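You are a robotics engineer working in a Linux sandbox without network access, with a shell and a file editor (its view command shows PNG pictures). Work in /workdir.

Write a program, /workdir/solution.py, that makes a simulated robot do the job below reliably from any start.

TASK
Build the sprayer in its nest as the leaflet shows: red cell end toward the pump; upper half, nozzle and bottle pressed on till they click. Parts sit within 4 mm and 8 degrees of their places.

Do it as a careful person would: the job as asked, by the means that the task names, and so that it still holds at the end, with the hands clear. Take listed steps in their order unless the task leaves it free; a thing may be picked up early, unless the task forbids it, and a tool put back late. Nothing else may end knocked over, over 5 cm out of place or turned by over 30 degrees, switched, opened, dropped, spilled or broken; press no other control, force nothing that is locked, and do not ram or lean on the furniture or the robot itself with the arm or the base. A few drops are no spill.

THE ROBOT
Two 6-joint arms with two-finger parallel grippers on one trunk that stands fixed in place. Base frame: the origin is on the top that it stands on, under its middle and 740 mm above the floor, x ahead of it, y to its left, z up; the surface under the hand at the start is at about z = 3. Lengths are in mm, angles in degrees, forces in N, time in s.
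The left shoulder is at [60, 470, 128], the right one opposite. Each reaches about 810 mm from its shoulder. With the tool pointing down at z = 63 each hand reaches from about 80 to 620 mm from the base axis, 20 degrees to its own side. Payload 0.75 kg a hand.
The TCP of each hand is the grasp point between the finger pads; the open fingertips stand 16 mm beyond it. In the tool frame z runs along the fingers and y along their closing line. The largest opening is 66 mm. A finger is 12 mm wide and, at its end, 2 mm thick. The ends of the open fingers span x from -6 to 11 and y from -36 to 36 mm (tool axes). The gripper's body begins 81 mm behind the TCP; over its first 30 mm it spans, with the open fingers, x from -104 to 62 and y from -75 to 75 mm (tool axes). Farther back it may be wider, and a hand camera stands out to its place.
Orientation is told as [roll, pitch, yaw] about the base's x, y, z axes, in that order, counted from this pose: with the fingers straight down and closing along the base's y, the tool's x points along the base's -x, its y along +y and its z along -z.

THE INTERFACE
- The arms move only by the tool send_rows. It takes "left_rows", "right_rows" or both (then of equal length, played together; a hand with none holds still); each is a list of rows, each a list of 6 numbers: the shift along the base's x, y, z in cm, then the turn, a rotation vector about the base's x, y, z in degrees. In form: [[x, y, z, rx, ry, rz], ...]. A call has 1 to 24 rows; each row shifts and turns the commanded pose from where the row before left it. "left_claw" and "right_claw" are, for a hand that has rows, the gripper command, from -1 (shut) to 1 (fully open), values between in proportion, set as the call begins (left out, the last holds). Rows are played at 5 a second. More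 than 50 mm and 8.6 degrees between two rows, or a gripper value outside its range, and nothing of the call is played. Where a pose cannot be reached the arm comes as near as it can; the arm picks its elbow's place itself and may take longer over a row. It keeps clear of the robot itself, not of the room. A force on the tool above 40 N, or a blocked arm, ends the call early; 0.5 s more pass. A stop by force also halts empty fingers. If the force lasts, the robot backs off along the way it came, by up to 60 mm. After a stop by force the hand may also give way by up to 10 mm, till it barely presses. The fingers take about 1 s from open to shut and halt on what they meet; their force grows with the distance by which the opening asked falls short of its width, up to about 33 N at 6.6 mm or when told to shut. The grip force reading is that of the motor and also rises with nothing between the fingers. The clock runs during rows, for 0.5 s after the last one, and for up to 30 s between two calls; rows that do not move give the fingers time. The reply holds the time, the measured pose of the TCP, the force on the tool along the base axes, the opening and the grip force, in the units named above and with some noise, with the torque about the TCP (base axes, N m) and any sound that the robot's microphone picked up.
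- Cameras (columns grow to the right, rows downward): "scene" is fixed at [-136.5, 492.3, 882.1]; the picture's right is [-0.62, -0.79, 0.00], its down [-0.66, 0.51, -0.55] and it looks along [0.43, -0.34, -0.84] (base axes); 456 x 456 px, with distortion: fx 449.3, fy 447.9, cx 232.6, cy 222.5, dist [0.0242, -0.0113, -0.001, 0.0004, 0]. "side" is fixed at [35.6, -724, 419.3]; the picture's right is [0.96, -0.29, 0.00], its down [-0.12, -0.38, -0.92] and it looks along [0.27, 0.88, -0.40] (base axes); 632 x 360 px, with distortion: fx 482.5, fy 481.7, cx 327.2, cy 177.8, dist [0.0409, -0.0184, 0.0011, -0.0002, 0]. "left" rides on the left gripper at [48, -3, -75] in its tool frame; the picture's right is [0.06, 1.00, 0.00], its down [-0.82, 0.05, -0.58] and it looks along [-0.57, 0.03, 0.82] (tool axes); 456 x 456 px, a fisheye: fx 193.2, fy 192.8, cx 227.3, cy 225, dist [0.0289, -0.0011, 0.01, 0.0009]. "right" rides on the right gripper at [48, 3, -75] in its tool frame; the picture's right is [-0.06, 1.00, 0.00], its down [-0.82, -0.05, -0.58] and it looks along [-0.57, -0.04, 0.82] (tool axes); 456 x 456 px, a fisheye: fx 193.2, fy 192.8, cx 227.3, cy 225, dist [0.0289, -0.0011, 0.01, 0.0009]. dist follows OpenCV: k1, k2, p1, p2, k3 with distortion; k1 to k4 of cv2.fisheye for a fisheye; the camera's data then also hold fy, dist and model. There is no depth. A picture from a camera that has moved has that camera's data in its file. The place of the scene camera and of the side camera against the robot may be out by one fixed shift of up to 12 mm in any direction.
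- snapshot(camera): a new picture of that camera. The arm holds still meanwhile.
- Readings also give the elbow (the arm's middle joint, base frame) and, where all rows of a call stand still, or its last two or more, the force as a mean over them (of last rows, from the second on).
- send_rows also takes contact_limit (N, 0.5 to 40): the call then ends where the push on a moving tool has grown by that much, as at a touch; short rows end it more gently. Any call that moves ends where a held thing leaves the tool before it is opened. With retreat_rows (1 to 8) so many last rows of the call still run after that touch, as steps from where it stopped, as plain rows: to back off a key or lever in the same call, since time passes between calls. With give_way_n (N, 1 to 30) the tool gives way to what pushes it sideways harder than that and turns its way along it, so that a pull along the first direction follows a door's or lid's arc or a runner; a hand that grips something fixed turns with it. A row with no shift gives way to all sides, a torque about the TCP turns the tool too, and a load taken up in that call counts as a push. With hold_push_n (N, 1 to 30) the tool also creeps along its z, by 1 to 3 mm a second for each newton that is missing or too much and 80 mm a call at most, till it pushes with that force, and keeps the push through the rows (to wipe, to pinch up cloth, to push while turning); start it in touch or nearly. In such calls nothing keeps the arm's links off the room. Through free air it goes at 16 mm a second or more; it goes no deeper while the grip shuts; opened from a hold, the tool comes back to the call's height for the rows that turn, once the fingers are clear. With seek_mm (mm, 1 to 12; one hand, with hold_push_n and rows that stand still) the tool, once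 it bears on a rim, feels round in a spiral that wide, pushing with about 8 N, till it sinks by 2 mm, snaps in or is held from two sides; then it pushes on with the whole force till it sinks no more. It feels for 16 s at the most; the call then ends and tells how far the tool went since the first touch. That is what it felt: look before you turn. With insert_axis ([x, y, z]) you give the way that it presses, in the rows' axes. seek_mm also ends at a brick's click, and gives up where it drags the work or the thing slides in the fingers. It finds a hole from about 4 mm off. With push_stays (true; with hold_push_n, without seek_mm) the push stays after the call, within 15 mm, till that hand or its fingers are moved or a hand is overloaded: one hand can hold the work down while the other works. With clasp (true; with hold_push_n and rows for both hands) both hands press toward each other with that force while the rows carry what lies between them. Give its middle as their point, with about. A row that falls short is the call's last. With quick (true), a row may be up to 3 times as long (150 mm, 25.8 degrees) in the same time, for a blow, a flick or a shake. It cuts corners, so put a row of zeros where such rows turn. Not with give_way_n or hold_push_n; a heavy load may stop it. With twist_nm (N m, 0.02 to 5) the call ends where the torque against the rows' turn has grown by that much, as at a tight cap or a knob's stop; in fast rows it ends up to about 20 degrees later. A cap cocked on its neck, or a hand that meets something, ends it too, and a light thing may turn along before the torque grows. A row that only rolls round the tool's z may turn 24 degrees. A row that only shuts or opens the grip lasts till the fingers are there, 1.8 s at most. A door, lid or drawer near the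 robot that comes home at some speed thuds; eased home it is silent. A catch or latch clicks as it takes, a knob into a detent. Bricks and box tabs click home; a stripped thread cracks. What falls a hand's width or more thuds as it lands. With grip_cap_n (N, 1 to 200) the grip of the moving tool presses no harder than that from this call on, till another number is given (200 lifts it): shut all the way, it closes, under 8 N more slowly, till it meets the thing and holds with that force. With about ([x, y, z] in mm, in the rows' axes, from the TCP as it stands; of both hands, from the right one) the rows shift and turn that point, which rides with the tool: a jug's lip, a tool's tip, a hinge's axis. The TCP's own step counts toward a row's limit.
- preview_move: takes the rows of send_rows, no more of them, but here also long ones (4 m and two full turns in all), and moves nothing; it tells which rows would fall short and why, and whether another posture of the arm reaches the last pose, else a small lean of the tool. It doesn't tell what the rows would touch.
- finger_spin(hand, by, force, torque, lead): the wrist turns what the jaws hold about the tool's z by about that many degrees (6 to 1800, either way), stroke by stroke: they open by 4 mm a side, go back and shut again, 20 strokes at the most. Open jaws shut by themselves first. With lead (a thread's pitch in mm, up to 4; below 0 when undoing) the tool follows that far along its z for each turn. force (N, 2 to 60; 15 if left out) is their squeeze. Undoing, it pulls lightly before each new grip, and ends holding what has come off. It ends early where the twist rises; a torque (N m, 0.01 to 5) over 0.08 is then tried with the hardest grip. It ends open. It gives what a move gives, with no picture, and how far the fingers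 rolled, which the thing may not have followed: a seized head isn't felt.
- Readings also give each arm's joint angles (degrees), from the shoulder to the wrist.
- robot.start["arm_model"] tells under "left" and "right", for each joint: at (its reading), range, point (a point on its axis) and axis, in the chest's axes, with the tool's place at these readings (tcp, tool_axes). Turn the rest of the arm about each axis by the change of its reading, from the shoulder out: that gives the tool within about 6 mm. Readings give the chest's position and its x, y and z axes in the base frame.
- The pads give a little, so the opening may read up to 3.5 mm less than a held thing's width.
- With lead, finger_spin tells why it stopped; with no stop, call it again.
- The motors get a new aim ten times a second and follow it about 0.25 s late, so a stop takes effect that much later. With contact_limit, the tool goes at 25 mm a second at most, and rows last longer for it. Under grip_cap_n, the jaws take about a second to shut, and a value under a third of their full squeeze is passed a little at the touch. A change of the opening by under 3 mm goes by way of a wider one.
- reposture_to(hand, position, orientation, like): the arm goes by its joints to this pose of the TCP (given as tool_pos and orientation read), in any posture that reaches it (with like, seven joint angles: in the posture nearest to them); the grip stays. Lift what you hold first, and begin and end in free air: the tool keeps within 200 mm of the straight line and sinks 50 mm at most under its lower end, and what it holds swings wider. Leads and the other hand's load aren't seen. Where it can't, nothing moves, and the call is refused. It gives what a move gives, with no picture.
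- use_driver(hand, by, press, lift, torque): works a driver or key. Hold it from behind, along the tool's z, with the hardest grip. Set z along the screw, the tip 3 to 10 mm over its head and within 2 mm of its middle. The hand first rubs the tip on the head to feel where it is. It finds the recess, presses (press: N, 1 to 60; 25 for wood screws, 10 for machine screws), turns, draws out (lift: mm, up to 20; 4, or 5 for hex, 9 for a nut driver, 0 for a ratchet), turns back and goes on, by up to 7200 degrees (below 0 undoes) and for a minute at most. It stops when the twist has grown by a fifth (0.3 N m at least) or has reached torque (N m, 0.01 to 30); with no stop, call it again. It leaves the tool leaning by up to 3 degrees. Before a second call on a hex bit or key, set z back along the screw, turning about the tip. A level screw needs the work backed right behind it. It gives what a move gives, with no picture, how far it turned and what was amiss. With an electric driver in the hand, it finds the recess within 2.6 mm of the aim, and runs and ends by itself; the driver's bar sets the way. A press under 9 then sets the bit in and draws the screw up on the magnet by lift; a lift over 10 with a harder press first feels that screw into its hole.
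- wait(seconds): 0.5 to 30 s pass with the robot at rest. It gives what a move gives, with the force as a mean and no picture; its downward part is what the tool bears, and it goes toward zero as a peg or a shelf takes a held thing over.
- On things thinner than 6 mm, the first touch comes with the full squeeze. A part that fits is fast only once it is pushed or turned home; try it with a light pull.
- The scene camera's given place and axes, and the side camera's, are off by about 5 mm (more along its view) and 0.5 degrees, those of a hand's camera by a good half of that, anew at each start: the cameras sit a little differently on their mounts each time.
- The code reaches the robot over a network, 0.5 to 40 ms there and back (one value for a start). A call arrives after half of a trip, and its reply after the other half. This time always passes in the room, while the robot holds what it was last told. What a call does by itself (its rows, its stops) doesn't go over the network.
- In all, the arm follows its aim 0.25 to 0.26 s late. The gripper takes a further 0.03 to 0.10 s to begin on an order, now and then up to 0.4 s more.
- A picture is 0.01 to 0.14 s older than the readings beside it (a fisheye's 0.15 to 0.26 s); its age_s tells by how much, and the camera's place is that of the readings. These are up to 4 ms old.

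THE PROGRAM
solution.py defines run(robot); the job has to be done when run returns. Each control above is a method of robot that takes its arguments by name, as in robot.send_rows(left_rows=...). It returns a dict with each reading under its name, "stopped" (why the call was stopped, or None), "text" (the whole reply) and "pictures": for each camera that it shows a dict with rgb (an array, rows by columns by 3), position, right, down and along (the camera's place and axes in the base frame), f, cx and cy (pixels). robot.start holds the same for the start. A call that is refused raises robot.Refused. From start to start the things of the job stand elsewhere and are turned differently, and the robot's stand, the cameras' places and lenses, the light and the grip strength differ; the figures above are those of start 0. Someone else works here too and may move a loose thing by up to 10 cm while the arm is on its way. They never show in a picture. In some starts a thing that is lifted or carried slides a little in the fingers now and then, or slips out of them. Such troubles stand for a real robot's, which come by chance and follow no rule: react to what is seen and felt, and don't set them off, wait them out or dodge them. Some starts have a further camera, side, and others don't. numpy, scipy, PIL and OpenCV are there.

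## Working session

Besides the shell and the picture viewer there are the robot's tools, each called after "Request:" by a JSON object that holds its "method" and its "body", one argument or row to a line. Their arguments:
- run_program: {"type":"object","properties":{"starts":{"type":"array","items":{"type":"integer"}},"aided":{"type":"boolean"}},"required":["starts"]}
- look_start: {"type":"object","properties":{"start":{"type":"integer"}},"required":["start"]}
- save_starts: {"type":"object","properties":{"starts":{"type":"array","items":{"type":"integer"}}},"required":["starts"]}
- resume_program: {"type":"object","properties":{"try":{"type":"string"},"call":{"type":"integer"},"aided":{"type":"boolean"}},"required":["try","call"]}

Start 0 reads:
clock: 0.0
left_tool_pos: [347.1, 231.5, 217.7]
left_orientation: [0.5, 0.7, -0.2]
left_wrist_force: [0.1, -0.3, 0.0]
left_wrist_torque: [-0.03, -0.04, -0.01]
left_opening: 65.9
left_finger_force: 0.0
left_joint angles: [39.7, 3.2, 0.0, 88.1, 0.1, 89.6, 39.5]
left_elbow: [116.7, 420.3, 426.3]
right_tool_pos: [338.6, -97.1, 216.5]
right_orientation: [-0.6, 0.4, 0.3]
right_wrist_force: [-0.3, -0.5, -0.5]
right_wrist_torque: [-0.02, 0.03, -0.01]
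right_opening: 66.0
right_finger_force: 0.2
right_joint angles: [53.2, 22.5, 0.0, 60.9, 0.0, 97.3, 52.9]
right_elbow: [161.1, -335.0, 381.5]
chest position: [-0.1, 0.1, 127.8]
chest axes: [[1.0, 0.0004, 0.0], [-0.0004, 1.0, 0.0], [0.0, 0.0, 1.0]]
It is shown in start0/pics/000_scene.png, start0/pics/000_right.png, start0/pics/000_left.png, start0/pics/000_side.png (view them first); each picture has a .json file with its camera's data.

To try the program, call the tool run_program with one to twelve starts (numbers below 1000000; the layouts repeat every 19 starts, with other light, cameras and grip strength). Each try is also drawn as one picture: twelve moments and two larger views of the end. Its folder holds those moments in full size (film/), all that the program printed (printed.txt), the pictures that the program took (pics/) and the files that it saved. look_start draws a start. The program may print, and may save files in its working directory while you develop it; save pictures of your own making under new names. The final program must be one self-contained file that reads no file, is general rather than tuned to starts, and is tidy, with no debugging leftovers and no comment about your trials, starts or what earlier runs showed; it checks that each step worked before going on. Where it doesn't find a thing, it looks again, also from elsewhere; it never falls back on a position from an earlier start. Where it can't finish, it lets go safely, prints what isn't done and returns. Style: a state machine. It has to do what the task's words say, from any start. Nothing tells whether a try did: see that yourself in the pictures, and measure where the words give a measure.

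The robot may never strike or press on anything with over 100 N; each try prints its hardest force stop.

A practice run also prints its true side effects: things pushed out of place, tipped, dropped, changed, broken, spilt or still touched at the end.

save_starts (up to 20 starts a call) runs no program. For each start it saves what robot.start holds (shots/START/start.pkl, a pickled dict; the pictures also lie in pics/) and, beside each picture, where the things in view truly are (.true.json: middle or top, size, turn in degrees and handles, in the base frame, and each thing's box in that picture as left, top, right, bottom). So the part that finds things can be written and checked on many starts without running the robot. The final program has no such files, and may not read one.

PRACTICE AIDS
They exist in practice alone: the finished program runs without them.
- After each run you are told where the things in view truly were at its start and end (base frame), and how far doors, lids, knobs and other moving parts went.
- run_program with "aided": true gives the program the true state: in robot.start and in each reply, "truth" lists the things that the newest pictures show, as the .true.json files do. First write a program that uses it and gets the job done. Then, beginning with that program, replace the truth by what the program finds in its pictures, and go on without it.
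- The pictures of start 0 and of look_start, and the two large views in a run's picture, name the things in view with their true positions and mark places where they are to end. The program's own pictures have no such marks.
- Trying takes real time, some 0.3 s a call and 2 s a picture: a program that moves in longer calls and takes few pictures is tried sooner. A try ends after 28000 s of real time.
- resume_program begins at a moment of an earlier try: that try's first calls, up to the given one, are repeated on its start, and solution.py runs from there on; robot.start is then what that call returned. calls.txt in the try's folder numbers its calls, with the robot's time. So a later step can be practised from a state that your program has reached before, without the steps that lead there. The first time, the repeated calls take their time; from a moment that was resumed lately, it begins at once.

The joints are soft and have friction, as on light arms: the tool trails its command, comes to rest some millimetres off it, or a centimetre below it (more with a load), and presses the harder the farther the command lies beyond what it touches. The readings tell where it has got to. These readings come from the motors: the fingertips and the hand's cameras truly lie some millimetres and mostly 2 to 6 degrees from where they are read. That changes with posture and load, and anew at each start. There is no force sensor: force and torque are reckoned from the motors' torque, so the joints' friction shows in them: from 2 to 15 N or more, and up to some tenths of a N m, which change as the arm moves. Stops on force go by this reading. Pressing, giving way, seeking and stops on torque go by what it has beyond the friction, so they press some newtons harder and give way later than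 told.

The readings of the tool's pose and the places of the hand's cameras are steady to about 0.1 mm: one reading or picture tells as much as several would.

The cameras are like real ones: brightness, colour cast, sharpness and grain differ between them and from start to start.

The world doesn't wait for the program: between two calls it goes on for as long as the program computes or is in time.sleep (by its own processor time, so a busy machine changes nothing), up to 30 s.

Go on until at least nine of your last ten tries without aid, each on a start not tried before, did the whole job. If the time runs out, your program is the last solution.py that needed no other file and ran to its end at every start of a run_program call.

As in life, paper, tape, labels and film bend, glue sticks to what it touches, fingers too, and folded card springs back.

```bash
cd /workdir; ls -laR . | head -50; for f in start0/pics/*.json; do echo $f; cat $f; echo; done; nproc; free -g; python3 -V
```

```text
.:
total 16
drwxr-xr-x  4 agent agent 4096 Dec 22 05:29 .
drwxr-xr-x 22 root  root  4096 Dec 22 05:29 ..
drwxr-xr-x  2 agent agent 4096 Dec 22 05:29 pics
drwxr-xr-x  3 agent agent 4096 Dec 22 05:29 start0

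./pics:
total 8
drwxr-xr-x 2 agent agent 4096 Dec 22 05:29 .
drwxr-xr-x 4 agent agent 4096 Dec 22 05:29 ..

./start0:
total 12
drwxr-xr-x 3 agent agent 4096 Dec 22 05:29 .
drwxr-xr-x 4 agent agent 4096 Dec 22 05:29 ..
drwxr-xr-x 2 agent agent 4096 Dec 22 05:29 pics

./start0/pics:
total 1128
drwxr-xr-x 2 agent agent   4096 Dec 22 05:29 .
drwxr-xr-x 3 agent agent   4096 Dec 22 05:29 ..
-rw-r--r-- 1 agent agent    268 Jan  1  1970 000_left.json
-rw-r--r-- 1 agent agent 251141 Jan  1  1970 000_left.png
-rw-r--r-- 1 agent agent    270 Jan  1  1970 000_right.json
-rw-r--r-- 1 agent agent 265365 Jan  1  1970 000_right.png
-rw-r--r-- 1 agent agent    272 Jan  1  1970 000_scene.json
-rw-r--r-- 1 agent agent 270809 Jan  1  1970 000_scene.png
-rw-r--r-- 1 agent agent    273 Jan  1  1970 000_side.json
-rw-r--r-- 1 agent agent 331983 Jan  1  1970 000_side.png
start0/pics/000_left.json
{"position": [300.7, 228.5, 294.0], "right": [-0.0562, 0.9984, 0.007], "down": [0.8237, 0.0423, 0.5655], "along": [0.5642, 0.0376, -0.8248], "f": 193.2, "cx": 227.3, "cy": 225.0, "fy": 192.8, "dist": [0.0289, -0.0011, 0.01, 0.0009], "model": "fisheye", "age_s": 0.246}
start0/pics/000_right.json
{"position": [292.1, -93.5, 292.4], "right": [0.0558, 0.9983, -0.0131], "down": [0.8211, -0.0384, 0.5695], "along": [0.568, -0.0425, -0.8219], "f": 193.2, "cx": 227.3, "cy": 225.0, "fy": 192.8, "dist": [0.0289, -0.0011, 0.01, 0.0009], "model": "fisheye", "age_s": 0.227}
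start0/pics/000_scene.json
{"position": [-136.5, 492.3, 882.1], "right": [-0.6163, -0.7875, 0.0], "down": [-0.6577, 0.5147, -0.55], "along": [0.4331, -0.339, -0.8352], "f": 449.3, "cx": 232.6, "cy": 222.5, "fy": 447.9, "dist": [0.0242, -0.0113, -0.001, 0.0004, 0], "model": "radial", "age_s": 0.047}
start0/pics/000_side.json
{"position": [35.6, -724.0, 419.3], "right": [0.9555, -0.2949, 0.0], "down": [-0.1174, -0.3803, -0.9174], "along": [0.2705, 0.8766, -0.398], "f": 482.5, "cx": 327.2, "cy": 177.8, "fy": 481.7, "dist": [0.0409, -0.0184, 0.0011, -0.0002, 0], "model": "radial", "age_s": 0.021}
2
               total        used        free      shared  buff/cache   available
Mem:               3           0           3           0           0           3
Swap:              0           0           0
Python 3.13.15
```

View /workdir/start0/pics/000_scene.png

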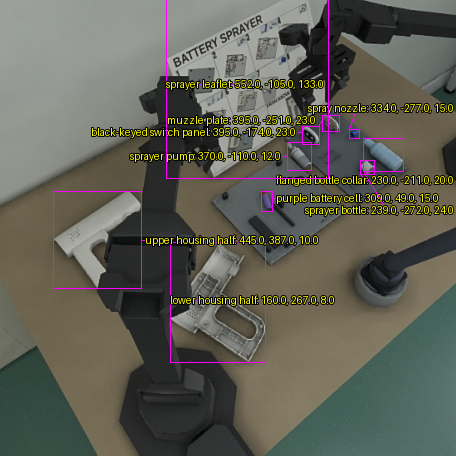

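View /workdir/start0/pics/000_right.png

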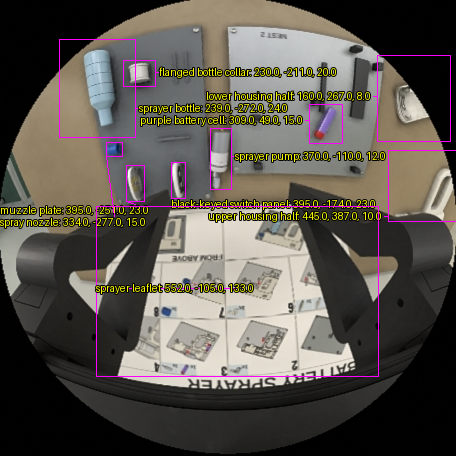

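View /workdir/start0/pics/000_left.png

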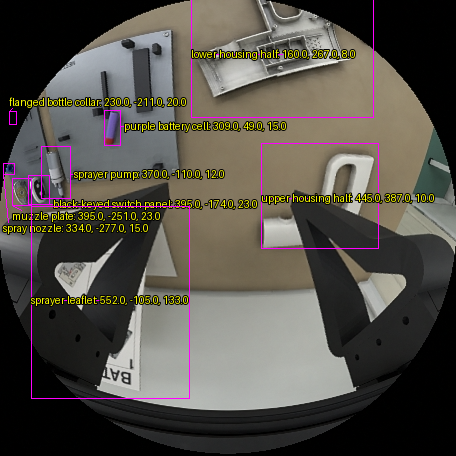

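View /workdir/start0/pics/000_side.png

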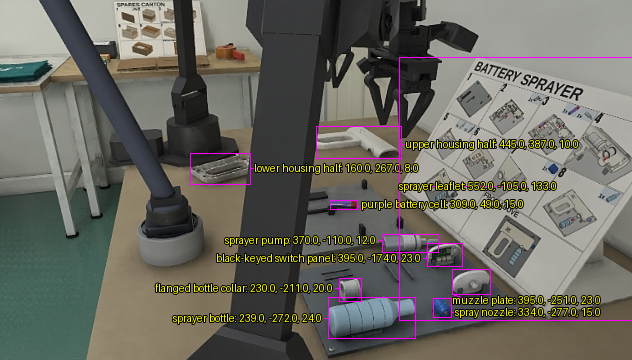

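Request:
{"method": "save_starts", "body": {
  "starts": [0,1,2,3,4,5,6,7,8,9,10,11,12,13,14,15,16,17,18]
}}

```text
shots/0: start.pkl, pics/000_scene.true.json, pics/000_right.true.json, pics/000_left.true.json, pics/000_side.true.json
shots/1: start.pkl, pics/000_scene.true.json, pics/000_right.true.json, pics/000_left.true.json, pics/000_side.true.json
shots/2: start.pkl, pics/000_scene.true.json, pics/000_right.true.json, pics/000_left.true.json, pics/000_side.true.json
shots/3: start.pkl, pics/000_scene.true.json, pics/000_right.true.json, pics/000_left.true.json, pics/000_side.true.json
shots/4: start.pkl, pics/000_scene.true.json, pics/000_right.true.json, pics/000_left.true.json, pics/000_side.true.json
shots/5: start.pkl, pics/000_scene.true.json, pics/000_right.true.json, pics/000_left.true.json, pics/000_side.true.json
shots/6: start.pkl, pics/000_scene.true.json, pics/000_right.true.json, pics/000_left.true.json, pics/000_side.true.json
shots/7: start.pkl, pics/000_scene.true.json, pics/000_right.true.json, pics/000_left.true.json, pics/000_side.true.json
shots/8: start.pkl, pics/000_scene.true.json, pics/000_right.true.json, pics/000_left.true.json, pics/000_side.true.json
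shots/9: start.pkl, pics/000_scene.true.json, pics/000_right.true.json, pics/000_left.true.json, pics/000_side.true.json
shots/10: start.pkl, pics/000_scene.true.json, pics/000_right.true.json, pics/000_left.true.json, pics/000_side.true.json
shots/11: start.pkl, pics/000_scene.true.json, pics/000_right.true.json, pics/000_left.true.json, pics/000_side.true.json
shots/12: start.pkl, pics/000_scene.true.json, pics/000_right.true.json, pics/000_left.true.json, pics/000_side.true.json
shots/13: start.pkl, pics/000_scene.true.json, pics/000_right.true.json, pics/000_left.true.json, pics/000_side.true.json
shots/14: start.pkl, pics/000_scene.true.json, pics/000_right.true.json, pics/000_left.true.json, pics/000_side.true.json
shots/15: start.pkl, pics/000_scene.true.json, pics/000_right.true.json, pics/000_left.true.json, pics/000_side.true.json
shots/16: start.pkl, pics/000_scene.true.json, pics/000_right.true.json, pics/000_left.true.json, pics/000_side.true.json
shots/17: start.pkl, pics/000_scene.true.json, pics/000_right.true.json, pics/000_left.true.json, pics/000_side.true.json
shots/18: start.pkl, pics/000_scene.true.json, pics/000_right.true.json, pics/000_left.true.json, pics/000_side.true.json
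```

```bash
cd /workdir; ls shots/0 shots/0/pics; cat shots/0/pics/000_scene.true.json; echo; python3 -c "
import pickle
s=pickle.load(open('shots/0/start.pkl','rb'))
for k,v in s.items():
    if k=='pictures':
        for c,p in v.items(): print(c,{kk:(vv if kk!='rgb' else vv.shape) for kk,vv in p.items()})
    else: print(k,v)
"; pip list 2>/dev/null
```

```text
shots/0:
pics
start.pkl

shots/0/pics:
000_left.json
000_left.png
000_left.true.json
000_right.json
000_right.png
000_right.true.json
000_scene.json
000_scene.png
000_scene.true.json
000_side.json
000_side.png
000_side.true.json
{"time_s": 0.0, "things": [{"name": "lower housing half", "centre": [160.0, 267.0, 8.0], "size": [200.0, 181.0, 20.0], "yaw": -68.0, "tilt": 2, "foot_top_z": [-6.0, 22.0], "box": [170, 242, 265, 362]}, {"name": "sprayer pump", "centre": [370.0, -110.0, 12.0], "size": [94.0, 24.0, 24.0], "yaw": -8.0, "tilt": 90, "foot_top_z": [0.0, 24.0], "box": [287, 142, 311, 170]}, {"name": "purple battery cell", "centre": [309.0, 49.0, 15.0], "size": [15.0, 50.0, 14.0], "yaw": -113.0, "tilt": 0, "foot_top_z": [8.0, 22.0], "box": [261, 191, 272, 211]}, {"name": "flanged bottle collar", "centre": [230.0, -211.0, 20.0], "size": [27.0, 27.0, 22.0], "yaw": -90.0, "tilt": 90, "foot_top_z": [5.0, 34.0], "box": [360, 160, 374, 174]}, {"name": "black-keyed switch panel", "centre": [395.0, -174.0, 23.0], "size": [55.0, 33.0, 8.0], "yaw": 0.0, "tilt": 90, "foot_top_z": [6.0, 40.0], "box": [302, 126, 319, 144]}, {"name": "muzzle plate", "centre": [395.0, -251.0, 23.0], "size": [55.0, 33.0, 14.0], "yaw": 0.0, "tilt": 90, "foot_top_z": [6.0, 40.0], "box": [322, 115, 339, 131]}, {"name": "upper housing half", "centre": [445.0, 387.0, 10.0], "size": [200.0, 181.0, 20.0], "yaw": -85.0, "tilt": 0, "foot_top_z": [0.0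, 20.0], "box": [53, 191, 141, 288]}, {"name": "spray nozzle", "centre": [334.0, -277.0, 15.0], "size": [18.0, 18.0, 20.0], "yaw": 0.0, "tilt": 90, "foot_top_z": [5.0, 24.0], "box": [349, 129, 359, 138]}, {"name": "sprayer bottle", "centre": [239.0, -272.0, 24.0], "size": [36.0, 36.0, 109.0], "yaw": -90.0, "tilt": 90, "foot_top_z": [6.0, 43.0], "box": [363, 138, 403, 171]}, {"name": "sprayer leaflet", "centre": [552.0, -105.0, 133.0], "size": [420.0, 193.0, 265.0], "yaw": -88.0, "tilt": 0, "foot_top_z": [0.0, 265.0], "box": [166, -12, 328, 178]}]}
stopped None
text clock: 0.0
left_tool_pos: [347.1, 231.5, 217.7]
left_orientation: [0.5, 0.7, -0.2]
left_wrist_force: [0.1, -0.3, 0.0]
left_wrist_torque: [-0.03, -0.04, -0.01]
left_opening: 65.9
left_finger_force: 0.0
left_joint angles: [39.7, 3.2, 0.0, 88.1, 0.1, 89.6, 39.5]
left_elbow: [116.7, 420.3, 426.3]
right_tool_pos: [338.6, -97.1, 216.5]
right_orientation: [-0.6, 0.4, 0.3]
right_wrist_force: [-0.3, -0.5, -0.5]
right_wrist_torque: [-0.02, 0.03, -0.01]
right_opening: 66.0
right_finger_force: 0.2
right_joint angles: [53.2, 22.5, 0.0, 60.9, 0.0, 97.3, 52.9]
right_elbow: [161.1, -335.0, 381.5]
chest position: [-0.1, 0.1, 127.8]
chest axes: [[1.0, 0.0004, 0.0], [-0.0004, 1.0, 0.0], [0.0, 0.0, 1.0]]
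clock 0.0
left_tool_pos [347.1, 231.5, 217.7]
left_orientation [0.5, 0.7, -0.2]
left_wrist_force [0.1, -0.3, 0.0]
left_wrist_torque [-0.03, -0.04, -0.01]
left_opening 65.9
left_finger_force 0.0
left_joint angles [39.7, 3.2, 0.0, 88.1, 0.1, 89.6, 39.5]
left_elbow [116.7, 420.3, 426.3]
right_tool_pos [338.6, -97.1, 216.5]
right_orientation [-0.6, 0.4, 0.3]
right_wrist_force [-0.3, -0.5, -0.5]
right_wrist_torque [-0.02, 0.03, -0.01]
right_opening 66.0
right_finger_force 0.2
right_joint angles [53.2, 22.5, 0.0, 60.9, 0.0, 97.3, 52.9]
right_elbow [161.1, -335.0, 381.5]
chest position [-0.1, 0.1, 127.8]
chest axes [[1.0, 0.0004, 0.0], [-0.0004, 1.0, 0.0], [0.0, 0.0, 1.0]]
scene {'position': array([-136.5,  492.3,  882.1]), 'right': array([-0.6163, -0.7875,  0.    ]), 'down': array([-0.6577,  0.5147, -0.55  ]), 'along': array([ 0.4331, -0.339 , -0.8352]), 'f': 449.3, 'cx': 232.6, 'cy': 222.5, 'fy': 447.9, 'dist': array([ 0.0242, -0.0113, -0.001 ,  0.0004,  0.    ]), 'model': 'radial', 'age_s': 0.047, 'rgb': (456, 456, 3)}
right {'position': array([292.1, -93.5, 292.4]), 'right': array([ 0.0558,  0.9983, -0.0131]), 'down': array([ 0.8211, -0.0384,  0.5695]), 'along': array([ 0.568 , -0.0425, -0.8219]), 'f': 193.2, 'cx': 227.3, 'cy': 225.0, 'fy': 192.8, 'dist': array([ 0.0289, -0.0011,  0.01  ,  0.0009]), 'model': 'fisheye', 'age_s': 0.227, 'rgb': (456, 456, 3)}
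left {'position': array([300.7, 228.5, 294. ]), 'right': array([-0.0562,  0.9984,  0.007 ]), 'down': array([0.8237, 0.0423, 0.5655]), 'along': array([ 0.5642,  0.0376, -0.8248]), 'f': 193.2, 'cx': 227.3, 'cy': 225.0, 'fy': 192.8, 'dist': array([ 0.0289, -0.0011,  0.01  ,  0.0009]), 'model': 'fisheye', 'age_s': 0.246, 'rgb': (456, 456, 3)}
side {'position': array([  35.6, -724. ,  419.3]), 'right': array([ 0.9555, -0.2949,  0.    ]), 'down': array([-0.1174, -0.3803, -0.9174]), 'along': array([ 0.2705,  0.8766, -0.398 ]), 'f': 482.5, 'cx': 327.2, 'cy': 177.8, 'fy': 481.7, 'dist': array([ 0.0409, -0.0184,  0.0011, -0.0002,  0.    ]), 'model': 'radial', 'age_s': 0.021, 'rgb': (360, 632, 3)}
arm_model {'left': {'at': [39.68, 3.24, 0.0, 88.05, 0.06, 89.57, 39.45], 'range': [[-175.0, 175.0], [-104.0, 70.0], [0.0, 0.0], [2.0, 178.0], [-175.0, 175.0], [-105.0, 126.0], [-175.0, 175.0]], 'point': [[60.0, 470.0, -48.0], [60.0, 470.0, 0.0], [60.0, 470.0, 0.0], [118.8, 421.2, 296.2], [272.7, 293.5, 291.7], [349.6, 229.7, 289.4], [348.4, 230.6, 184.7]], 'axis': [[0.0, 0.0, -1.0], [0.6385, 0.7696, 0.0], [0.0, 0.0, 0.0], [0.6385, 0.7696, 0.0], [-0.7694, 0.6384, 0.0226], [0.6385, 0.7696, -0.0011], [0.0123, -0.0088, 0.9999]], 'slides': [False, False, False, False, False, False, False], 'tcp': [347.3, 231.5, 89.7], 'tool_axes': [[-0.9999, 0.0031, 0.0115], [0.0032, 1.0, 0.0088], [-0.0115, 0.0088, -0.9999]]}, 'right': {'at': [53.23, 22.53, 0.0, 60.95, -0.03, 97.28, 52.93], 'range': [[-175.0, 175.0], [-104.0, 70.0], [0.0, 0.0], [2.0, 178.0], [-175.0, 175.0], [-105.0, 126.0], [-175.0, 175.0]], 'point': [[60.0, -470.0, -48.0], [60.0, -470.0, 0.0], [60.0, -470.0, 0.0], [161.8, -333.8, 254.3], [280.7, -174.7, 277.0], [340.2, -95.1, 288.4], [339.4, -96.2, 183.6]], 'axis': [[0.0, 0.0, 1.0], [-0.801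, 0.5986, 0.0], [0.0, 0.0, 0.0], [-0.801, 0.5986, 0.0], [0.5948, 0.7958, 0.1135], [-0.801, 0.5987, -0.0005], [-0.0076, -0.011, -0.9999]], 'slides': [False, False, False, False, False, False, False], 'tcp': [338.7, -97.3, 88.6], 'tool_axes': [[-1.0, -0.0044, 0.0069], [-0.0044, 0.9999, -0.0109], [-0.0068, -0.011, -0.9999]]}}
```

```bash
cd /workdir; cat > mont.py <<'E'
import pickle,cv2,numpy as np,sys
def load(i): return pickle.load(open(f'shots/{i}/start.pkl','rb'))
for cam in ['scene','right','left','side']:
    ims=[]
    for i in range(19):
        s=load(i)
        if cam in s['pictures']:
            im=s['pictures'][cam]['rgb'][:,:,::-1].copy()
            cv2.putText(im,str(i),(5,25),0,0.8,(0,255,255),2)
            ims.append(im)
    print(cam,len(ims),set(i.shape for i in ims))
    H=max(i.shape[0] for i in ims);W=max(i.shape[1] for i in ims)
    for k in range(0,len(ims),12):
        sub=ims[k:k+12]
        n=4 if cam!='side' else 3
        M=np.zeros((H*((len(sub)+n-1)//n),W*n,3),np.uint8)
        for j,im in enumerate(sub):
            M[j//n*H:j//n*H+im.shape[0],j%n*W:j%n*W+im.shape[1]]=im
        cv2.imwrite(f'm_{cam}_{k}.png',M)
E
python3 mont.py; python3 -c "
import json
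for i in range(19):
    d={}
    import glob
    for f in glob.glob(f'shots/{i}/pics/*.true.json'):
        for t in json.load(open(f))['things']: d[t['name']]=t
    print(i)
    for n,t in sorted(d.items()): print('   ',n,t['centre'],t['size'],t['yaw'],t['tilt'],t['foot_top_z'], {k:v for k,v in t.items() if k not in ('name','centre','size','yaw','tilt','foot_top_z','box')})
"
```

```text
scene 19 {(456, 456, 3)}
right 19 {(456, 456, 3)}
left 19 {(456, 456, 3)}
side 19 {(360, 632, 3)}
0
    black-keyed switch panel [395.0, -174.0, 23.0] [55.0, 33.0, 8.0] 0.0 90 [6.0, 40.0] {}
    flanged bottle collar [230.0, -211.0, 20.0] [27.0, 27.0, 22.0] -90.0 90 [5.0, 34.0] {}
    lower housing half [160.0, 267.0, 8.0] [200.0, 181.0, 20.0] -68.0 2 [-6.0, 22.0] {}
    muzzle plate [395.0, -251.0, 23.0] [55.0, 33.0, 14.0] 0.0 90 [6.0, 40.0] {}
    purple battery cell [309.0, 49.0, 15.0] [15.0, 50.0, 14.0] -113.0 0 [8.0, 22.0] {}
    spray nozzle [334.0, -277.0, 15.0] [18.0, 18.0, 20.0] 0.0 90 [5.0, 24.0] {}
    sprayer bottle [239.0, -272.0, 24.0] [36.0, 36.0, 109.0] -90.0 90 [6.0, 43.0] {}
    sprayer leaflet [552.0, -105.0, 133.0] [420.0, 193.0, 265.0] -88.0 0 [0.0, 265.0] {}
    sprayer pump [370.0, -110.0, 12.0] [94.0, 24.0, 24.0] -8.0 90 [0.0, 24.0] {}
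    upper housing half [445.0, 387.0, 10.0] [200.0, 181.0, 20.0] -85.0 0 [0.0, 20.0] {}
1
    black-keyed switch panel [395.0, -224.0, 23.0] [55.0, 33.0, 8.0] 0.0 90 [6.0, 40.0] {}
    flanged bottle collar [230.0, -261.0, 20.0] [27.0, 27.0, 22.0] -90.0 90 [5.0, 34.0] {}
    lower housing half [142.0, 186.0, 8.0] [200.0, 181.0, 20.0] -64.0 2 [-6.0, 22.0] {}
    muzzle plate [395.0, -301.0, 23.0] [55.0, 33.0, 14.0] 0.0 90 [6.0, 40.0] {}
    purple battery cell [303.0, -473.0, 7.0] [15.0, 50.0, 14.0] -128.0 0 [0.0, 14.0] {}
    spray nozzle [334.0, -327.0, 15.0] [18.0, 18.0, 20.0] 0.0 90 [5.0, 24.0] {}
    sprayer bottle [239.0, -322.0, 24.0] [36.0, 36.0, 109.0] -90.0 90 [6.0, 43.0] {}
    sprayer leaflet [560.0, -90.0, 133.0] [420.0, 193.0, 265.0] -92.0 0 [0.0, 265.0] {}
    sprayer pump [96.0, -175.0, 12.0] [94.0, 24.0, 24.0] 114.0 0 [0.0, 24.0] {}
    upper housing half [470.0, 399.0, 10.0] [200.0, 181.0, 20.0] 76.0 0 [0.0, 20.0] {}
2
    black-keyed switch panel [395.0, -224.0, 23.0] [55.0, 33.0, 8.0] 0.0 90 [6.0, 40.0] {}
    flanged bottle collar [230.0, -261.0, 20.0] [27.0, 27.0, 22.0] -90.0 90 [5.0, 34.0] {}
    lower housing half [178.0, 266.0, 8.0] [200.0, 181.0, 20.0] -66.0 2 [-6.0, 22.0] {}
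    muzzle plate [395.0, -301.0, 23.0] [55.0, 33.0, 14.0] 0.0 90 [6.0, 40.0] {}
    purple battery cell [299.0, 99.0, 15.0] [15.0, 50.0, 14.0] 109.0 0 [8.0, 22.0] {}
    spray nozzle [334.0, -327.0, 15.0] [18.0, 18.0, 20.0] 0.0 90 [5.0, 24.0] {}
    sprayer bottle [239.0, -322.0, 24.0] [36.0, 36.0, 109.0] -90.0 90 [6.0, 43.0] {}
    sprayer leaflet [574.0, -178.0, 133.0] [420.0, 193.0, 265.0] -92.0 0 [0.0, 265.0] {}
    sprayer pump [124.0, -123.0, 12.0] [94.0, 24.0, 24.0] 116.0 0 [0.0, 24.0] {}
    upper housing half [491.0, 354.0, 10.0] [200.0, 181.0, 20.0] 136.0 0 [0.0, 20.0] {}
3
    black-keyed switch panel [295.0, -225.0, 23.0] [55.0, 33.0, 8.0] 0.0 90 [6.0, 40.0] {}
    flanged bottle collar [130.0, -261.0, 20.0] [27.0, 27.0, 22.0] -90.0 90 [5.0, 34.0] {}
    lower housing half [207.0, 248.0, 8.0] [200.0, 181.0, 20.0] -96.0 2 [-6.0, 22.0] {}
    muzzle plate [295.0, -301.0, 23.0] [55.0, 33.0, 14.0] 0.0 90 [6.0, 40.0] {}
    purple battery cell [276.0, -406.0, 7.0] [15.0, 50.0, 14.0] -86.0 0 [0.0, 14.0] {}
    spray nozzle [234.0, -327.0, 15.0] [18.0, 18.0, 20.0] 0.0 90 [5.0, 24.0] {}
    sprayer bottle [139.0, -322.0, 24.0] [36.0, 36.0, 109.0] -90.0 90 [6.0, 43.0] {}
    sprayer leaflet [468.0, -129.0, 133.0] [420.0, 193.0, 265.0] -93.0 0 [0.0, 265.0] {}
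    sprayer pump [154.0, -172.0, 18.0] [94.0, 24.0, 24.0] 110.0 0 [6.0, 30.0] {}
    upper housing half [448.0, 301.0, 10.0] [200.0, 181.0, 20.0] 175.0 0 [0.0, 20.0] {}
4
    black-keyed switch panel [345.0, -224.0, 23.0] [55.0, 33.0, 8.0] 0.0 90 [6.0, 40.0] {}
    flanged bottle collar [180.0, -261.0, 20.0] [27.0, 27.0, 22.0] -90.0 90 [5.0, 34.0] {}
    lower housing half [136.0, 232.0, 8.0] [200.0, 181.0, 20.0] -82.0 2 [-6.0, 22.0] {}
    muzzle plate [345.0, -301.0, 23.0] [55.0, 33.0, 14.0] 0.0 90 [6.0, 40.0] {}
    purple battery cell [240.0, -54.0, 15.0] [15.0, 50.0, 14.0] 10.0 0 [8.0, 22.0] {}
    spray nozzle [284.0, -327.0, 15.0] [18.0, 18.0, 20.0] 0.0 90 [5.0, 24.0] {}
    sprayer bottle [189.0, -322.0, 24.0] [36.0, 36.0, 109.0] -90.0 90 [6.0, 43.0] {}
    sprayer leaflet [513.0, -186.0, 133.0] [420.0, 193.0, 265.0] -87.0 0 [0.0, 265.0] {}
    sprayer pump [136.0, -8.0, 20.0] [94.0, 24.0, 24.0] 155.0 0 [8.0, 32.0] {}
    upper housing half [389.0, 254.0, 10.0] [200.0, 181.0, 20.0] -8.0 0 [0.0, 20.0] {}
5
    black-keyed switch panel [445.0, -174.0, 23.0] [55.0, 33.0, 8.0] 0.0 90 [6.0, 40.0] {}
    flanged bottle collar [280.0, -211.0, 20.0] [27.0, 27.0, 22.0] -90.0 90 [5.0, 34.0] {}
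    lower housing half [367.0, 294.0, 8.0] [200.0, 181.0, 20.0] -101.0 2 [-6.0, 22.0] {}
    muzzle plate [445.0, -251.0, 23.0] [55.0, 33.0, 14.0] 0.0 90 [6.0, 40.0] {}
    purple battery cell [227.0, -377.0, 7.0] [15.0, 50.0, 14.0] 74.0 0 [0.0, 14.0] {}
    spray nozzle [384.0, -277.0, 15.0] [18.0, 18.0, 20.0] 0.0 90 [5.0, 24.0] {}
    sprayer bottle [289.0, -272.0, 24.0] [36.0, 36.0, 109.0] -90.0 90 [6.0, 43.0] {}
    sprayer leaflet [634.0, -70.0, 133.0] [420.0, 193.0, 265.0] -90.0 0 [0.0, 265.0] {}
    sprayer pump [370.0, -22.0, 20.0] [94.0, 24.0, 24.0] 140.0 0 [8.0, 32.0] {}
    upper housing half [644.0, 303.0, 10.0] [200.0, 181.0, 20.0] 29.0 0 [0.0, 20.0] {}
6
    black-keyed switch panel [395.0, -225.0, 23.0] [55.0, 33.0, 8.0] 0.0 90 [6.0, 40.0] {}
    flanged bottle collar [230.0, -261.0, 20.0] [27.0, 27.0, 22.0] -90.0 90 [5.0, 34.0] {}
    lower housing half [172.0, 238.0, 8.0] [200.0, 181.0, 20.0] -101.0 2 [-6.0, 22.0] {}
    muzzle plate [395.0, -301.0, 23.0] [55.0, 33.0, 14.0] 0.0 90 [6.0, 40.0] {}
    purple battery cell [267.0, -75.0, 15.0] [15.0, 50.0, 14.0] -67.0 0 [8.0, 22.0] {}
    spray nozzle [334.0, -327.0, 15.0] [18.0, 18.0, 20.0] 0.0 90 [5.0, 24.0] {}
    sprayer bottle [239.0, -322.0, 24.0] [36.0, 36.0, 109.0] -90.0 90 [6.0, 43.0] {}
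    sprayer leaflet [577.0, -99.0, 133.0] [420.0, 193.0, 265.0] -91.0 0 [0.0, 265.0] {}
    sprayer pump [142.0, -83.0, 12.0] [94.0, 24.0, 24.0] -90.0 0 [0.0, 24.0] {}
    upper housing half [493.0, 312.0, 10.0] [200.0, 181.0, 20.0] -157.0 0 [0.0, 20.0] {}
7
    black-keyed switch panel [295.0, -225.0, 23.0] [55.0, 33.0, 8.0] 0.0 90 [6.0, 40.0] {}
    flanged bottle collar [130.0, -261.0, 20.0] [27.0, 27.0, 22.0] -90.0 90 [5.0, 34.0] {}
    lower housing half [104.0, 238.0, 8.0] [200.0, 181.0, 20.0] -85.0 2 [-6.0, 22.0] {}
    muzzle plate [295.0, -301.0, 23.0] [55.0, 33.0, 14.0] 0.0 90 [6.0, 40.0] {}
    purple battery cell [255.0, 95.0, 15.0] [15.0, 50.0, 14.0] 41.0 0 [8.0, 22.0] {}
    spray nozzle [234.0, -327.0, 15.0] [18.0, 18.0, 20.0] 0.0 90 [5.0, 24.0] {}
    sprayer bottle [139.0, -322.0, 24.0] [36.0, 36.0, 109.0] -90.0 90 [6.0, 43.0] {}
    sprayer leaflet [455.0, -165.0, 133.0] [420.0, 193.0, 265.0] -90.0 0 [0.0, 265.0] {}
    sprayer pump [311.0, 57.0, 12.0] [94.0, 24.0, 24.0] 91.0 0 [0.0, 24.0] {}
    upper housing half [420.0, 294.0, 10.0] [200.0, 181.0, 20.0] -71.0 0 [0.0, 20.0] {}
8
    black-keyed switch panel [395.0, -224.0, 23.0] [55.0, 33.0, 8.0] 0.0 90 [6.0, 40.0] {}
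    flanged bottle collar [230.0, -261.0, 20.0] [27.0, 27.0, 22.0] -90.0 90 [5.0, 34.0] {}
    lower housing half [203.0, 250.0, 8.0] [200.0, 181.0, 20.0] -105.0 2 [-6.0, 22.0] {}
    muzzle plate [395.0, -301.0, 23.0] [55.0, 33.0, 14.0] 0.0 90 [6.0, 40.0] {}
    purple battery cell [214.0, 17.0, 15.0] [15.0, 50.0, 14.0] 146.0 0 [8.0, 22.0] {}
    spray nozzle [334.0, -327.0, 15.0] [18.0, 18.0, 20.0] 0.0 90 [5.0, 24.0] {}
    sprayer bottle [239.0, -322.0, 24.0] [36.0, 36.0, 109.0] -90.0 90 [6.0, 43.0] {}
    sprayer leaflet [569.0, -91.0, 133.0] [420.0, 193.0, 265.0] -87.0 0 [0.0, 265.0] {}
    sprayer pump [243.0, -83.0, 20.0] [94.0, 24.0, 24.0] -33.0 0 [8.0, 32.0] {}
    upper housing half [497.0, 308.0, 10.0] [200.0, 181.0, 20.0] 134.0 0 [0.0, 20.0] {}
9
    black-keyed switch panel [245.0, -174.0, 23.0] [55.0, 33.0, 8.0] 0.0 90 [6.0, 40.0] {}
    flanged bottle collar [80.0, -211.0, 20.0] [27.0, 27.0, 22.0] -90.0 90 [5.0, 34.0] {}
    lower housing half [21.0, 251.0, 8.0] [200.0, 181.0, 20.0] -69.0 2 [-6.0, 22.0] {}
    muzzle plate [245.0, -251.0, 23.0] [55.0, 33.0, 14.0] 0.0 90 [6.0, 40.0] {}
    purple battery cell [120.0, 7.0, 15.0] [15.0, 50.0, 14.0] 76.0 0 [8.0, 22.0] {}
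    spray nozzle [184.0, -277.0, 15.0] [18.0, 18.0, 20.0] 0.0 90 [5.0, 24.0] {}
    sprayer bottle [89.0, -272.0, 24.0] [36.0, 36.0, 109.0] -90.0 90 [6.0, 43.0] {}
    sprayer leaflet [424.0, -98.0, 133.0] [420.0, 193.0, 265.0] -90.0 0 [0.0, 265.0] {}
    sprayer pump [149.0, -106.0, 15.0] [94.0, 24.0, 24.0] 28.0 55 [-7.0, 36.0] {}
    upper housing half [351.0, 405.0, 10.0] [200.0, 181.0, 20.0] -139.0 0 [0.0, 20.0] {}
10
    black-keyed switch panel [395.0, -224.0, 23.0] [55.0, 33.0, 8.0] 0.0 90 [6.0, 40.0] {}
    flanged bottle collar [230.0, -261.0, 20.0] [27.0, 27.0, 22.0] -90.0 90 [5.0, 34.0] {}
    lower housing half [163.0, 250.0, 8.0] [200.0, 181.0, 20.0] -59.0 2 [-6.0, 22.0] {}
    muzzle plate [395.0, -301.0, 23.0] [55.0, 33.0, 14.0] 0.0 90 [6.0, 40.0] {}
    purple battery cell [337.0, -168.0, 12.0] [15.0, 50.0, 14.0] -40.0 13 [-1.0, 24.0] {}
    spray nozzle [334.0, -327.0, 15.0] [18.0, 18.0, 20.0] 0.0 90 [5.0, 24.0] {}
    sprayer bottle [239.0, -322.0, 24.0] [36.0, 36.0, 109.0] -90.0 90 [6.0, 43.0] {}
    sprayer leaflet [559.0, -212.0, 133.0] [420.0, 193.0, 265.0] -84.0 0 [0.0, 265.0] {}
    sprayer pump [345.0, -429.0, 12.0] [94.0, 24.0, 24.0] 30.0 0 [0.0, 24.0] {}
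    upper housing half [482.0, 336.0, 10.0] [200.0, 181.0, 20.0] 66.0 0 [0.0, 20.0] {}
11
    black-keyed switch panel [395.0, -175.0, 23.0] [55.0, 33.0, 8.0] 0.0 90 [6.0, 40.0] {}
    flanged bottle collar [230.0, -211.0, 20.0] [27.0, 27.0, 22.0] -90.0 90 [5.0, 34.0] {}
    lower housing half [259.0, 277.0, 8.0] [200.0, 181.0, 20.0] -96.0 2 [-6.0, 22.0] {}
    muzzle plate [395.0, -251.0, 23.0] [55.0, 33.0, 14.0] 0.0 90 [6.0, 40.0] {}
    purple battery cell [286.0, -7.0, 15.0] [15.0, 50.0, 14.0] 163.0 0 [8.0, 22.0] {}
    spray nozzle [334.0, -277.0, 15.0] [18.0, 18.0, 20.0] 0.0 90 [5.0, 24.0] {}
    sprayer bottle [239.0, -272.0, 24.0] [36.0, 36.0, 109.0] -90.0 90 [6.0, 43.0] {}
    sprayer leaflet [557.0, -107.0, 133.0] [420.0, 193.0, 265.0] -91.0 0 [0.0, 265.0] {}
    sprayer pump [360.0, -369.0, 12.0] [94.0, 24.0, 24.0] 90.0 0 [0.0, 24.0] {}
    upper housing half [544.0, 235.0, 10.0] [200.0, 181.0, 20.0] 91.0 0 [0.0, 20.0] {}
12
    black-keyed switch panel [445.0, -224.0, 23.0] [55.0, 33.0, 8.0] 0.0 90 [6.0, 40.0] {}
    flanged bottle collar [280.0, -261.0, 20.0] [27.0, 27.0, 22.0] -90.0 90 [5.0, 34.0] {}
    lower housing half [345.0, 250.0, 8.0] [200.0, 181.0, 20.0] -55.0 2 [-6.0, 22.0] {}
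    muzzle plate [445.0, -301.0, 23.0] [55.0, 33.0, 14.0] 0.0 90 [6.0, 40.0] {}
    purple battery cell [293.0, -87.0, 15.0] [15.0, 50.0, 14.0] 179.0 0 [8.0, 22.0] {}
    spray nozzle [384.0, -327.0, 15.0] [18.0, 18.0, 20.0] 0.0 90 [5.0, 24.0] {}
    sprayer bottle [289.0, -322.0, 24.0] [36.0, 36.0, 109.0] -90.0 90 [6.0, 43.0] {}
    sprayer leaflet [615.0, -108.0, 133.0] [420.0, 193.0, 265.0] -93.0 0 [0.0, 265.0] {}
    sprayer pump [99.0, -108.0, 12.0] [94.0, 24.0, 24.0] -34.0 0 [0.0, 24.0] {}
    upper housing half [611.0, 258.0, 10.0] [200.0, 181.0, 20.0] 81.0 0 [0.0, 20.0] {}
13
    black-keyed switch panel [295.0, -225.0, 23.0] [55.0, 33.0, 8.0] 0.0 90 [6.0, 40.0] {}
    flanged bottle collar [130.0, -261.0, 20.0] [27.0, 27.0, 22.0] -90.0 90 [5.0, 34.0] {}
    lower housing half [175.0, 196.0, 8.0] [200.0, 181.0, 20.0] -53.0 2 [-6.0, 22.0] {}
    muzzle plate [295.0, -301.0, 23.0] [55.0, 33.0, 14.0] 0.0 90 [6.0, 40.0] {}
    purple battery cell [172.0, 33.0, 15.0] [15.0, 50.0, 14.0] 86.0 0 [8.0, 22.0] {}
    spray nozzle [234.0, -327.0, 15.0] [18.0, 18.0, 20.0] 0.0 90 [5.0, 24.0] {}
    sprayer bottle [139.0, -322.0, 24.0] [36.0, 36.0, 109.0] -90.0 90 [6.0, 43.0] {}
    sprayer leaflet [454.0, -139.0, 133.0] [420.0, 193.0, 265.0] -85.0 0 [0.0, 265.0] {}
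    sprayer pump [119.0, -49.0, 20.0] [94.0, 24.0, 24.0] -68.0 0 [8.0, 32.0] {}
    upper housing half [437.0, 384.0, 10.0] [200.0, 181.0, 20.0] 104.0 0 [0.0, 20.0] {}
14
    black-keyed switch panel [345.0, -175.0, 23.0] [55.0, 33.0, 8.0] 0.0 90 [6.0, 40.0] {}
    flanged bottle collar [180.0, -211.0, 20.0] [27.0, 27.0, 22.0] -90.0 90 [5.0, 34.0] {}
    lower housing half [219.0, 317.0, 8.0] [200.0, 181.0, 20.0] -98.0 2 [-6.0, 22.0] {}
    muzzle plate [345.0, -251.0, 23.0] [55.0, 33.0, 14.0] 0.0 90 [6.0, 40.0] {}
    purple battery cell [181.0, -362.0, 7.0] [15.0, 50.0, 14.0] -112.0 0 [0.0, 14.0] {}
    spray nozzle [284.0, -277.0, 15.0] [18.0, 18.0, 20.0] 0.0 90 [5.0, 24.0] {}
    sprayer bottle [189.0, -272.0, 24.0] [36.0, 36.0, 109.0] -90.0 90 [6.0, 43.0] {}
    sprayer leaflet [498.0, -26.0, 133.0] [420.0, 193.0, 265.0] -87.0 0 [0.0, 265.0] {}
    sprayer pump [267.0, -96.0, 20.0] [94.0, 24.0, 24.0] -116.0 0 [8.0, 32.0] {}
    upper housing half [468.0, 330.0, 10.0] [200.0, 181.0, 20.0] 22.0 0 [0.0, 20.0] {}
15
    black-keyed switch panel [345.0, -174.0, 23.0] [55.0, 33.0, 8.0] 0.0 90 [6.0, 40.0] {}
    flanged bottle collar [180.0, -211.0, 20.0] [27.0, 27.0, 22.0] -90.0 90 [5.0, 34.0] {}
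    lower housing half [141.0, 260.0, 8.0] [200.0, 181.0, 20.0] -71.0 2 [-6.0, 22.0] {}
    muzzle plate [345.0, -251.0, 23.0] [55.0, 33.0, 14.0] 0.0 90 [6.0, 40.0] {}
    purple battery cell [267.0, -357.0, 7.0] [15.0, 50.0, 14.0] -45.0 0 [0.0, 14.0] {}
    spray nozzle [284.0, -277.0, 15.0] [18.0, 18.0, 20.0] 0.0 90 [5.0, 24.0] {}
    sprayer bottle [189.0, -272.0, 24.0] [36.0, 36.0, 109.0] -90.0 90 [6.0, 43.0] {}
    sprayer leaflet [519.0, -96.0, 133.0] [420.0, 193.0, 265.0] -86.0 0 [0.0, 265.0] {}
    sprayer pump [200.0, -77.0, 20.0] [94.0, 24.0, 24.0] 127.0 0 [8.0, 32.0] {}
    upper housing half [504.0, 313.0, 10.0] [200.0, 181.0, 20.0] 22.0 0 [0.0, 20.0] {}
16
    black-keyed switch panel [345.0, -175.0, 23.0] [55.0, 33.0, 8.0] 0.0 90 [6.0, 40.0] {}
    flanged bottle collar [180.0, -211.0, 20.0] [27.0, 27.0, 22.0] -90.0 90 [5.0, 34.0] {}
    lower housing half [222.0, 252.0, 8.0] [200.0, 181.0, 20.0] -76.0 2 [-6.0, 22.0] {}
    muzzle plate [345.0, -251.0, 23.0] [55.0, 33.0, 14.0] 0.0 90 [6.0, 40.0] {}
    purple battery cell [344.0, -112.0, 11.0] [15.0, 50.0, 14.0] -134.0 11 [-1.0, 22.0] {}
    spray nozzle [284.0, -277.0, 15.0] [18.0, 18.0, 20.0] 0.0 90 [5.0, 24.0] {}
    sprayer bottle [189.0, -272.0, 24.0] [36.0, 36.0, 109.0] -90.0 90 [6.0, 43.0] {}
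    sprayer leaflet [521.0, -76.0, 133.0] [420.0, 193.0, 265.0] -89.0 0 [0.0, 265.0] {}
    sprayer pump [269.0, -192.0, 18.0] [94.0, 24.0, 24.0] 89.0 0 [6.0, 30.0] {}
    upper housing half [479.0, 363.0, 10.0] [200.0, 181.0, 20.0] 97.0 0 [0.0, 20.0] {}
17
    black-keyed switch panel [445.0, -174.0, 23.0] [55.0, 33.0, 8.0] 0.0 90 [6.0, 40.0] {}
    flanged bottle collar [280.0, -211.0, 20.0] [27.0, 27.0, 22.0] -90.0 90 [5.0, 34.0] {}
    lower housing half [277.0, 322.0, 8.0] [200.0, 181.0, 20.0] -112.0 2 [-6.0, 22.0] {}
    muzzle plate [445.0, -251.0, 23.0] [55.0, 33.0, 14.0] 0.0 90 [6.0, 40.0] {}
    purple battery cell [440.0, -129.0, 13.0] [15.0, 50.0, 14.0] -79.0 0 [6.0, 20.0] {}
    spray nozzle [384.0, -277.0, 15.0] [18.0, 18.0, 20.0] 0.0 90 [5.0, 24.0] {}
    sprayer bottle [289.0, -272.0, 24.0] [36.0, 36.0, 109.0] -90.0 90 [6.0, 43.0] {}
    sprayer leaflet [610.0, -74.0, 133.0] [420.0, 193.0, 265.0] -86.0 0 [0.0, 265.0] {}
    sprayer pump [357.0, 67.0, 20.0] [94.0, 24.0, 24.0] 143.0 0 [8.0, 32.0] {}
    upper housing half [527.0, 366.0, 10.0] [200.0, 181.0, 20.0] -89.0 0 [0.0, 20.0] {}
18
    black-keyed switch panel [445.0, -275.0, 23.0] [55.0, 33.0, 8.0] 0.0 90 [6.0, 40.0] {}
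    flanged bottle collar [280.0, -311.0, 20.0] [27.0, 27.0, 22.0] -90.0 90 [5.0, 34.0] {}
    lower housing half [314.0, 220.0, 8.0] [200.0, 181.0, 20.0] -117.0 2 [-6.0, 22.0] {}
    muzzle plate [445.0, -351.0, 23.0] [55.0, 33.0, 14.0] 0.0 90 [6.0, 40.0] {}
    purple battery cell [218.0, -239.0, 13.0] [15.0, 50.0, 14.0] 59.0 16 [-1.0, 26.0] {}
    spray nozzle [384.0, -377.0, 15.0] [18.0, 18.0, 20.0] 0.0 90 [5.0, 24.0] {}
    sprayer bottle [289.0, -372.0, 24.0] [36.0, 36.0, 109.0] -90.0 90 [6.0, 43.0] {}
    sprayer leaflet [605.0, -202.0, 133.0] [420.0, 193.0, 265.0] -88.0 0 [0.0, 265.0] {}
    sprayer pump [424.0, -482.0, 12.0] [94.0, 24.0, 24.0] -145.0 0 [0.0, 24.0] {}
    upper housing half [590.0, 349.0, 10.0] [200.0, 181.0, 20.0] -153.0 0 [0.0, 20.0] {}
```

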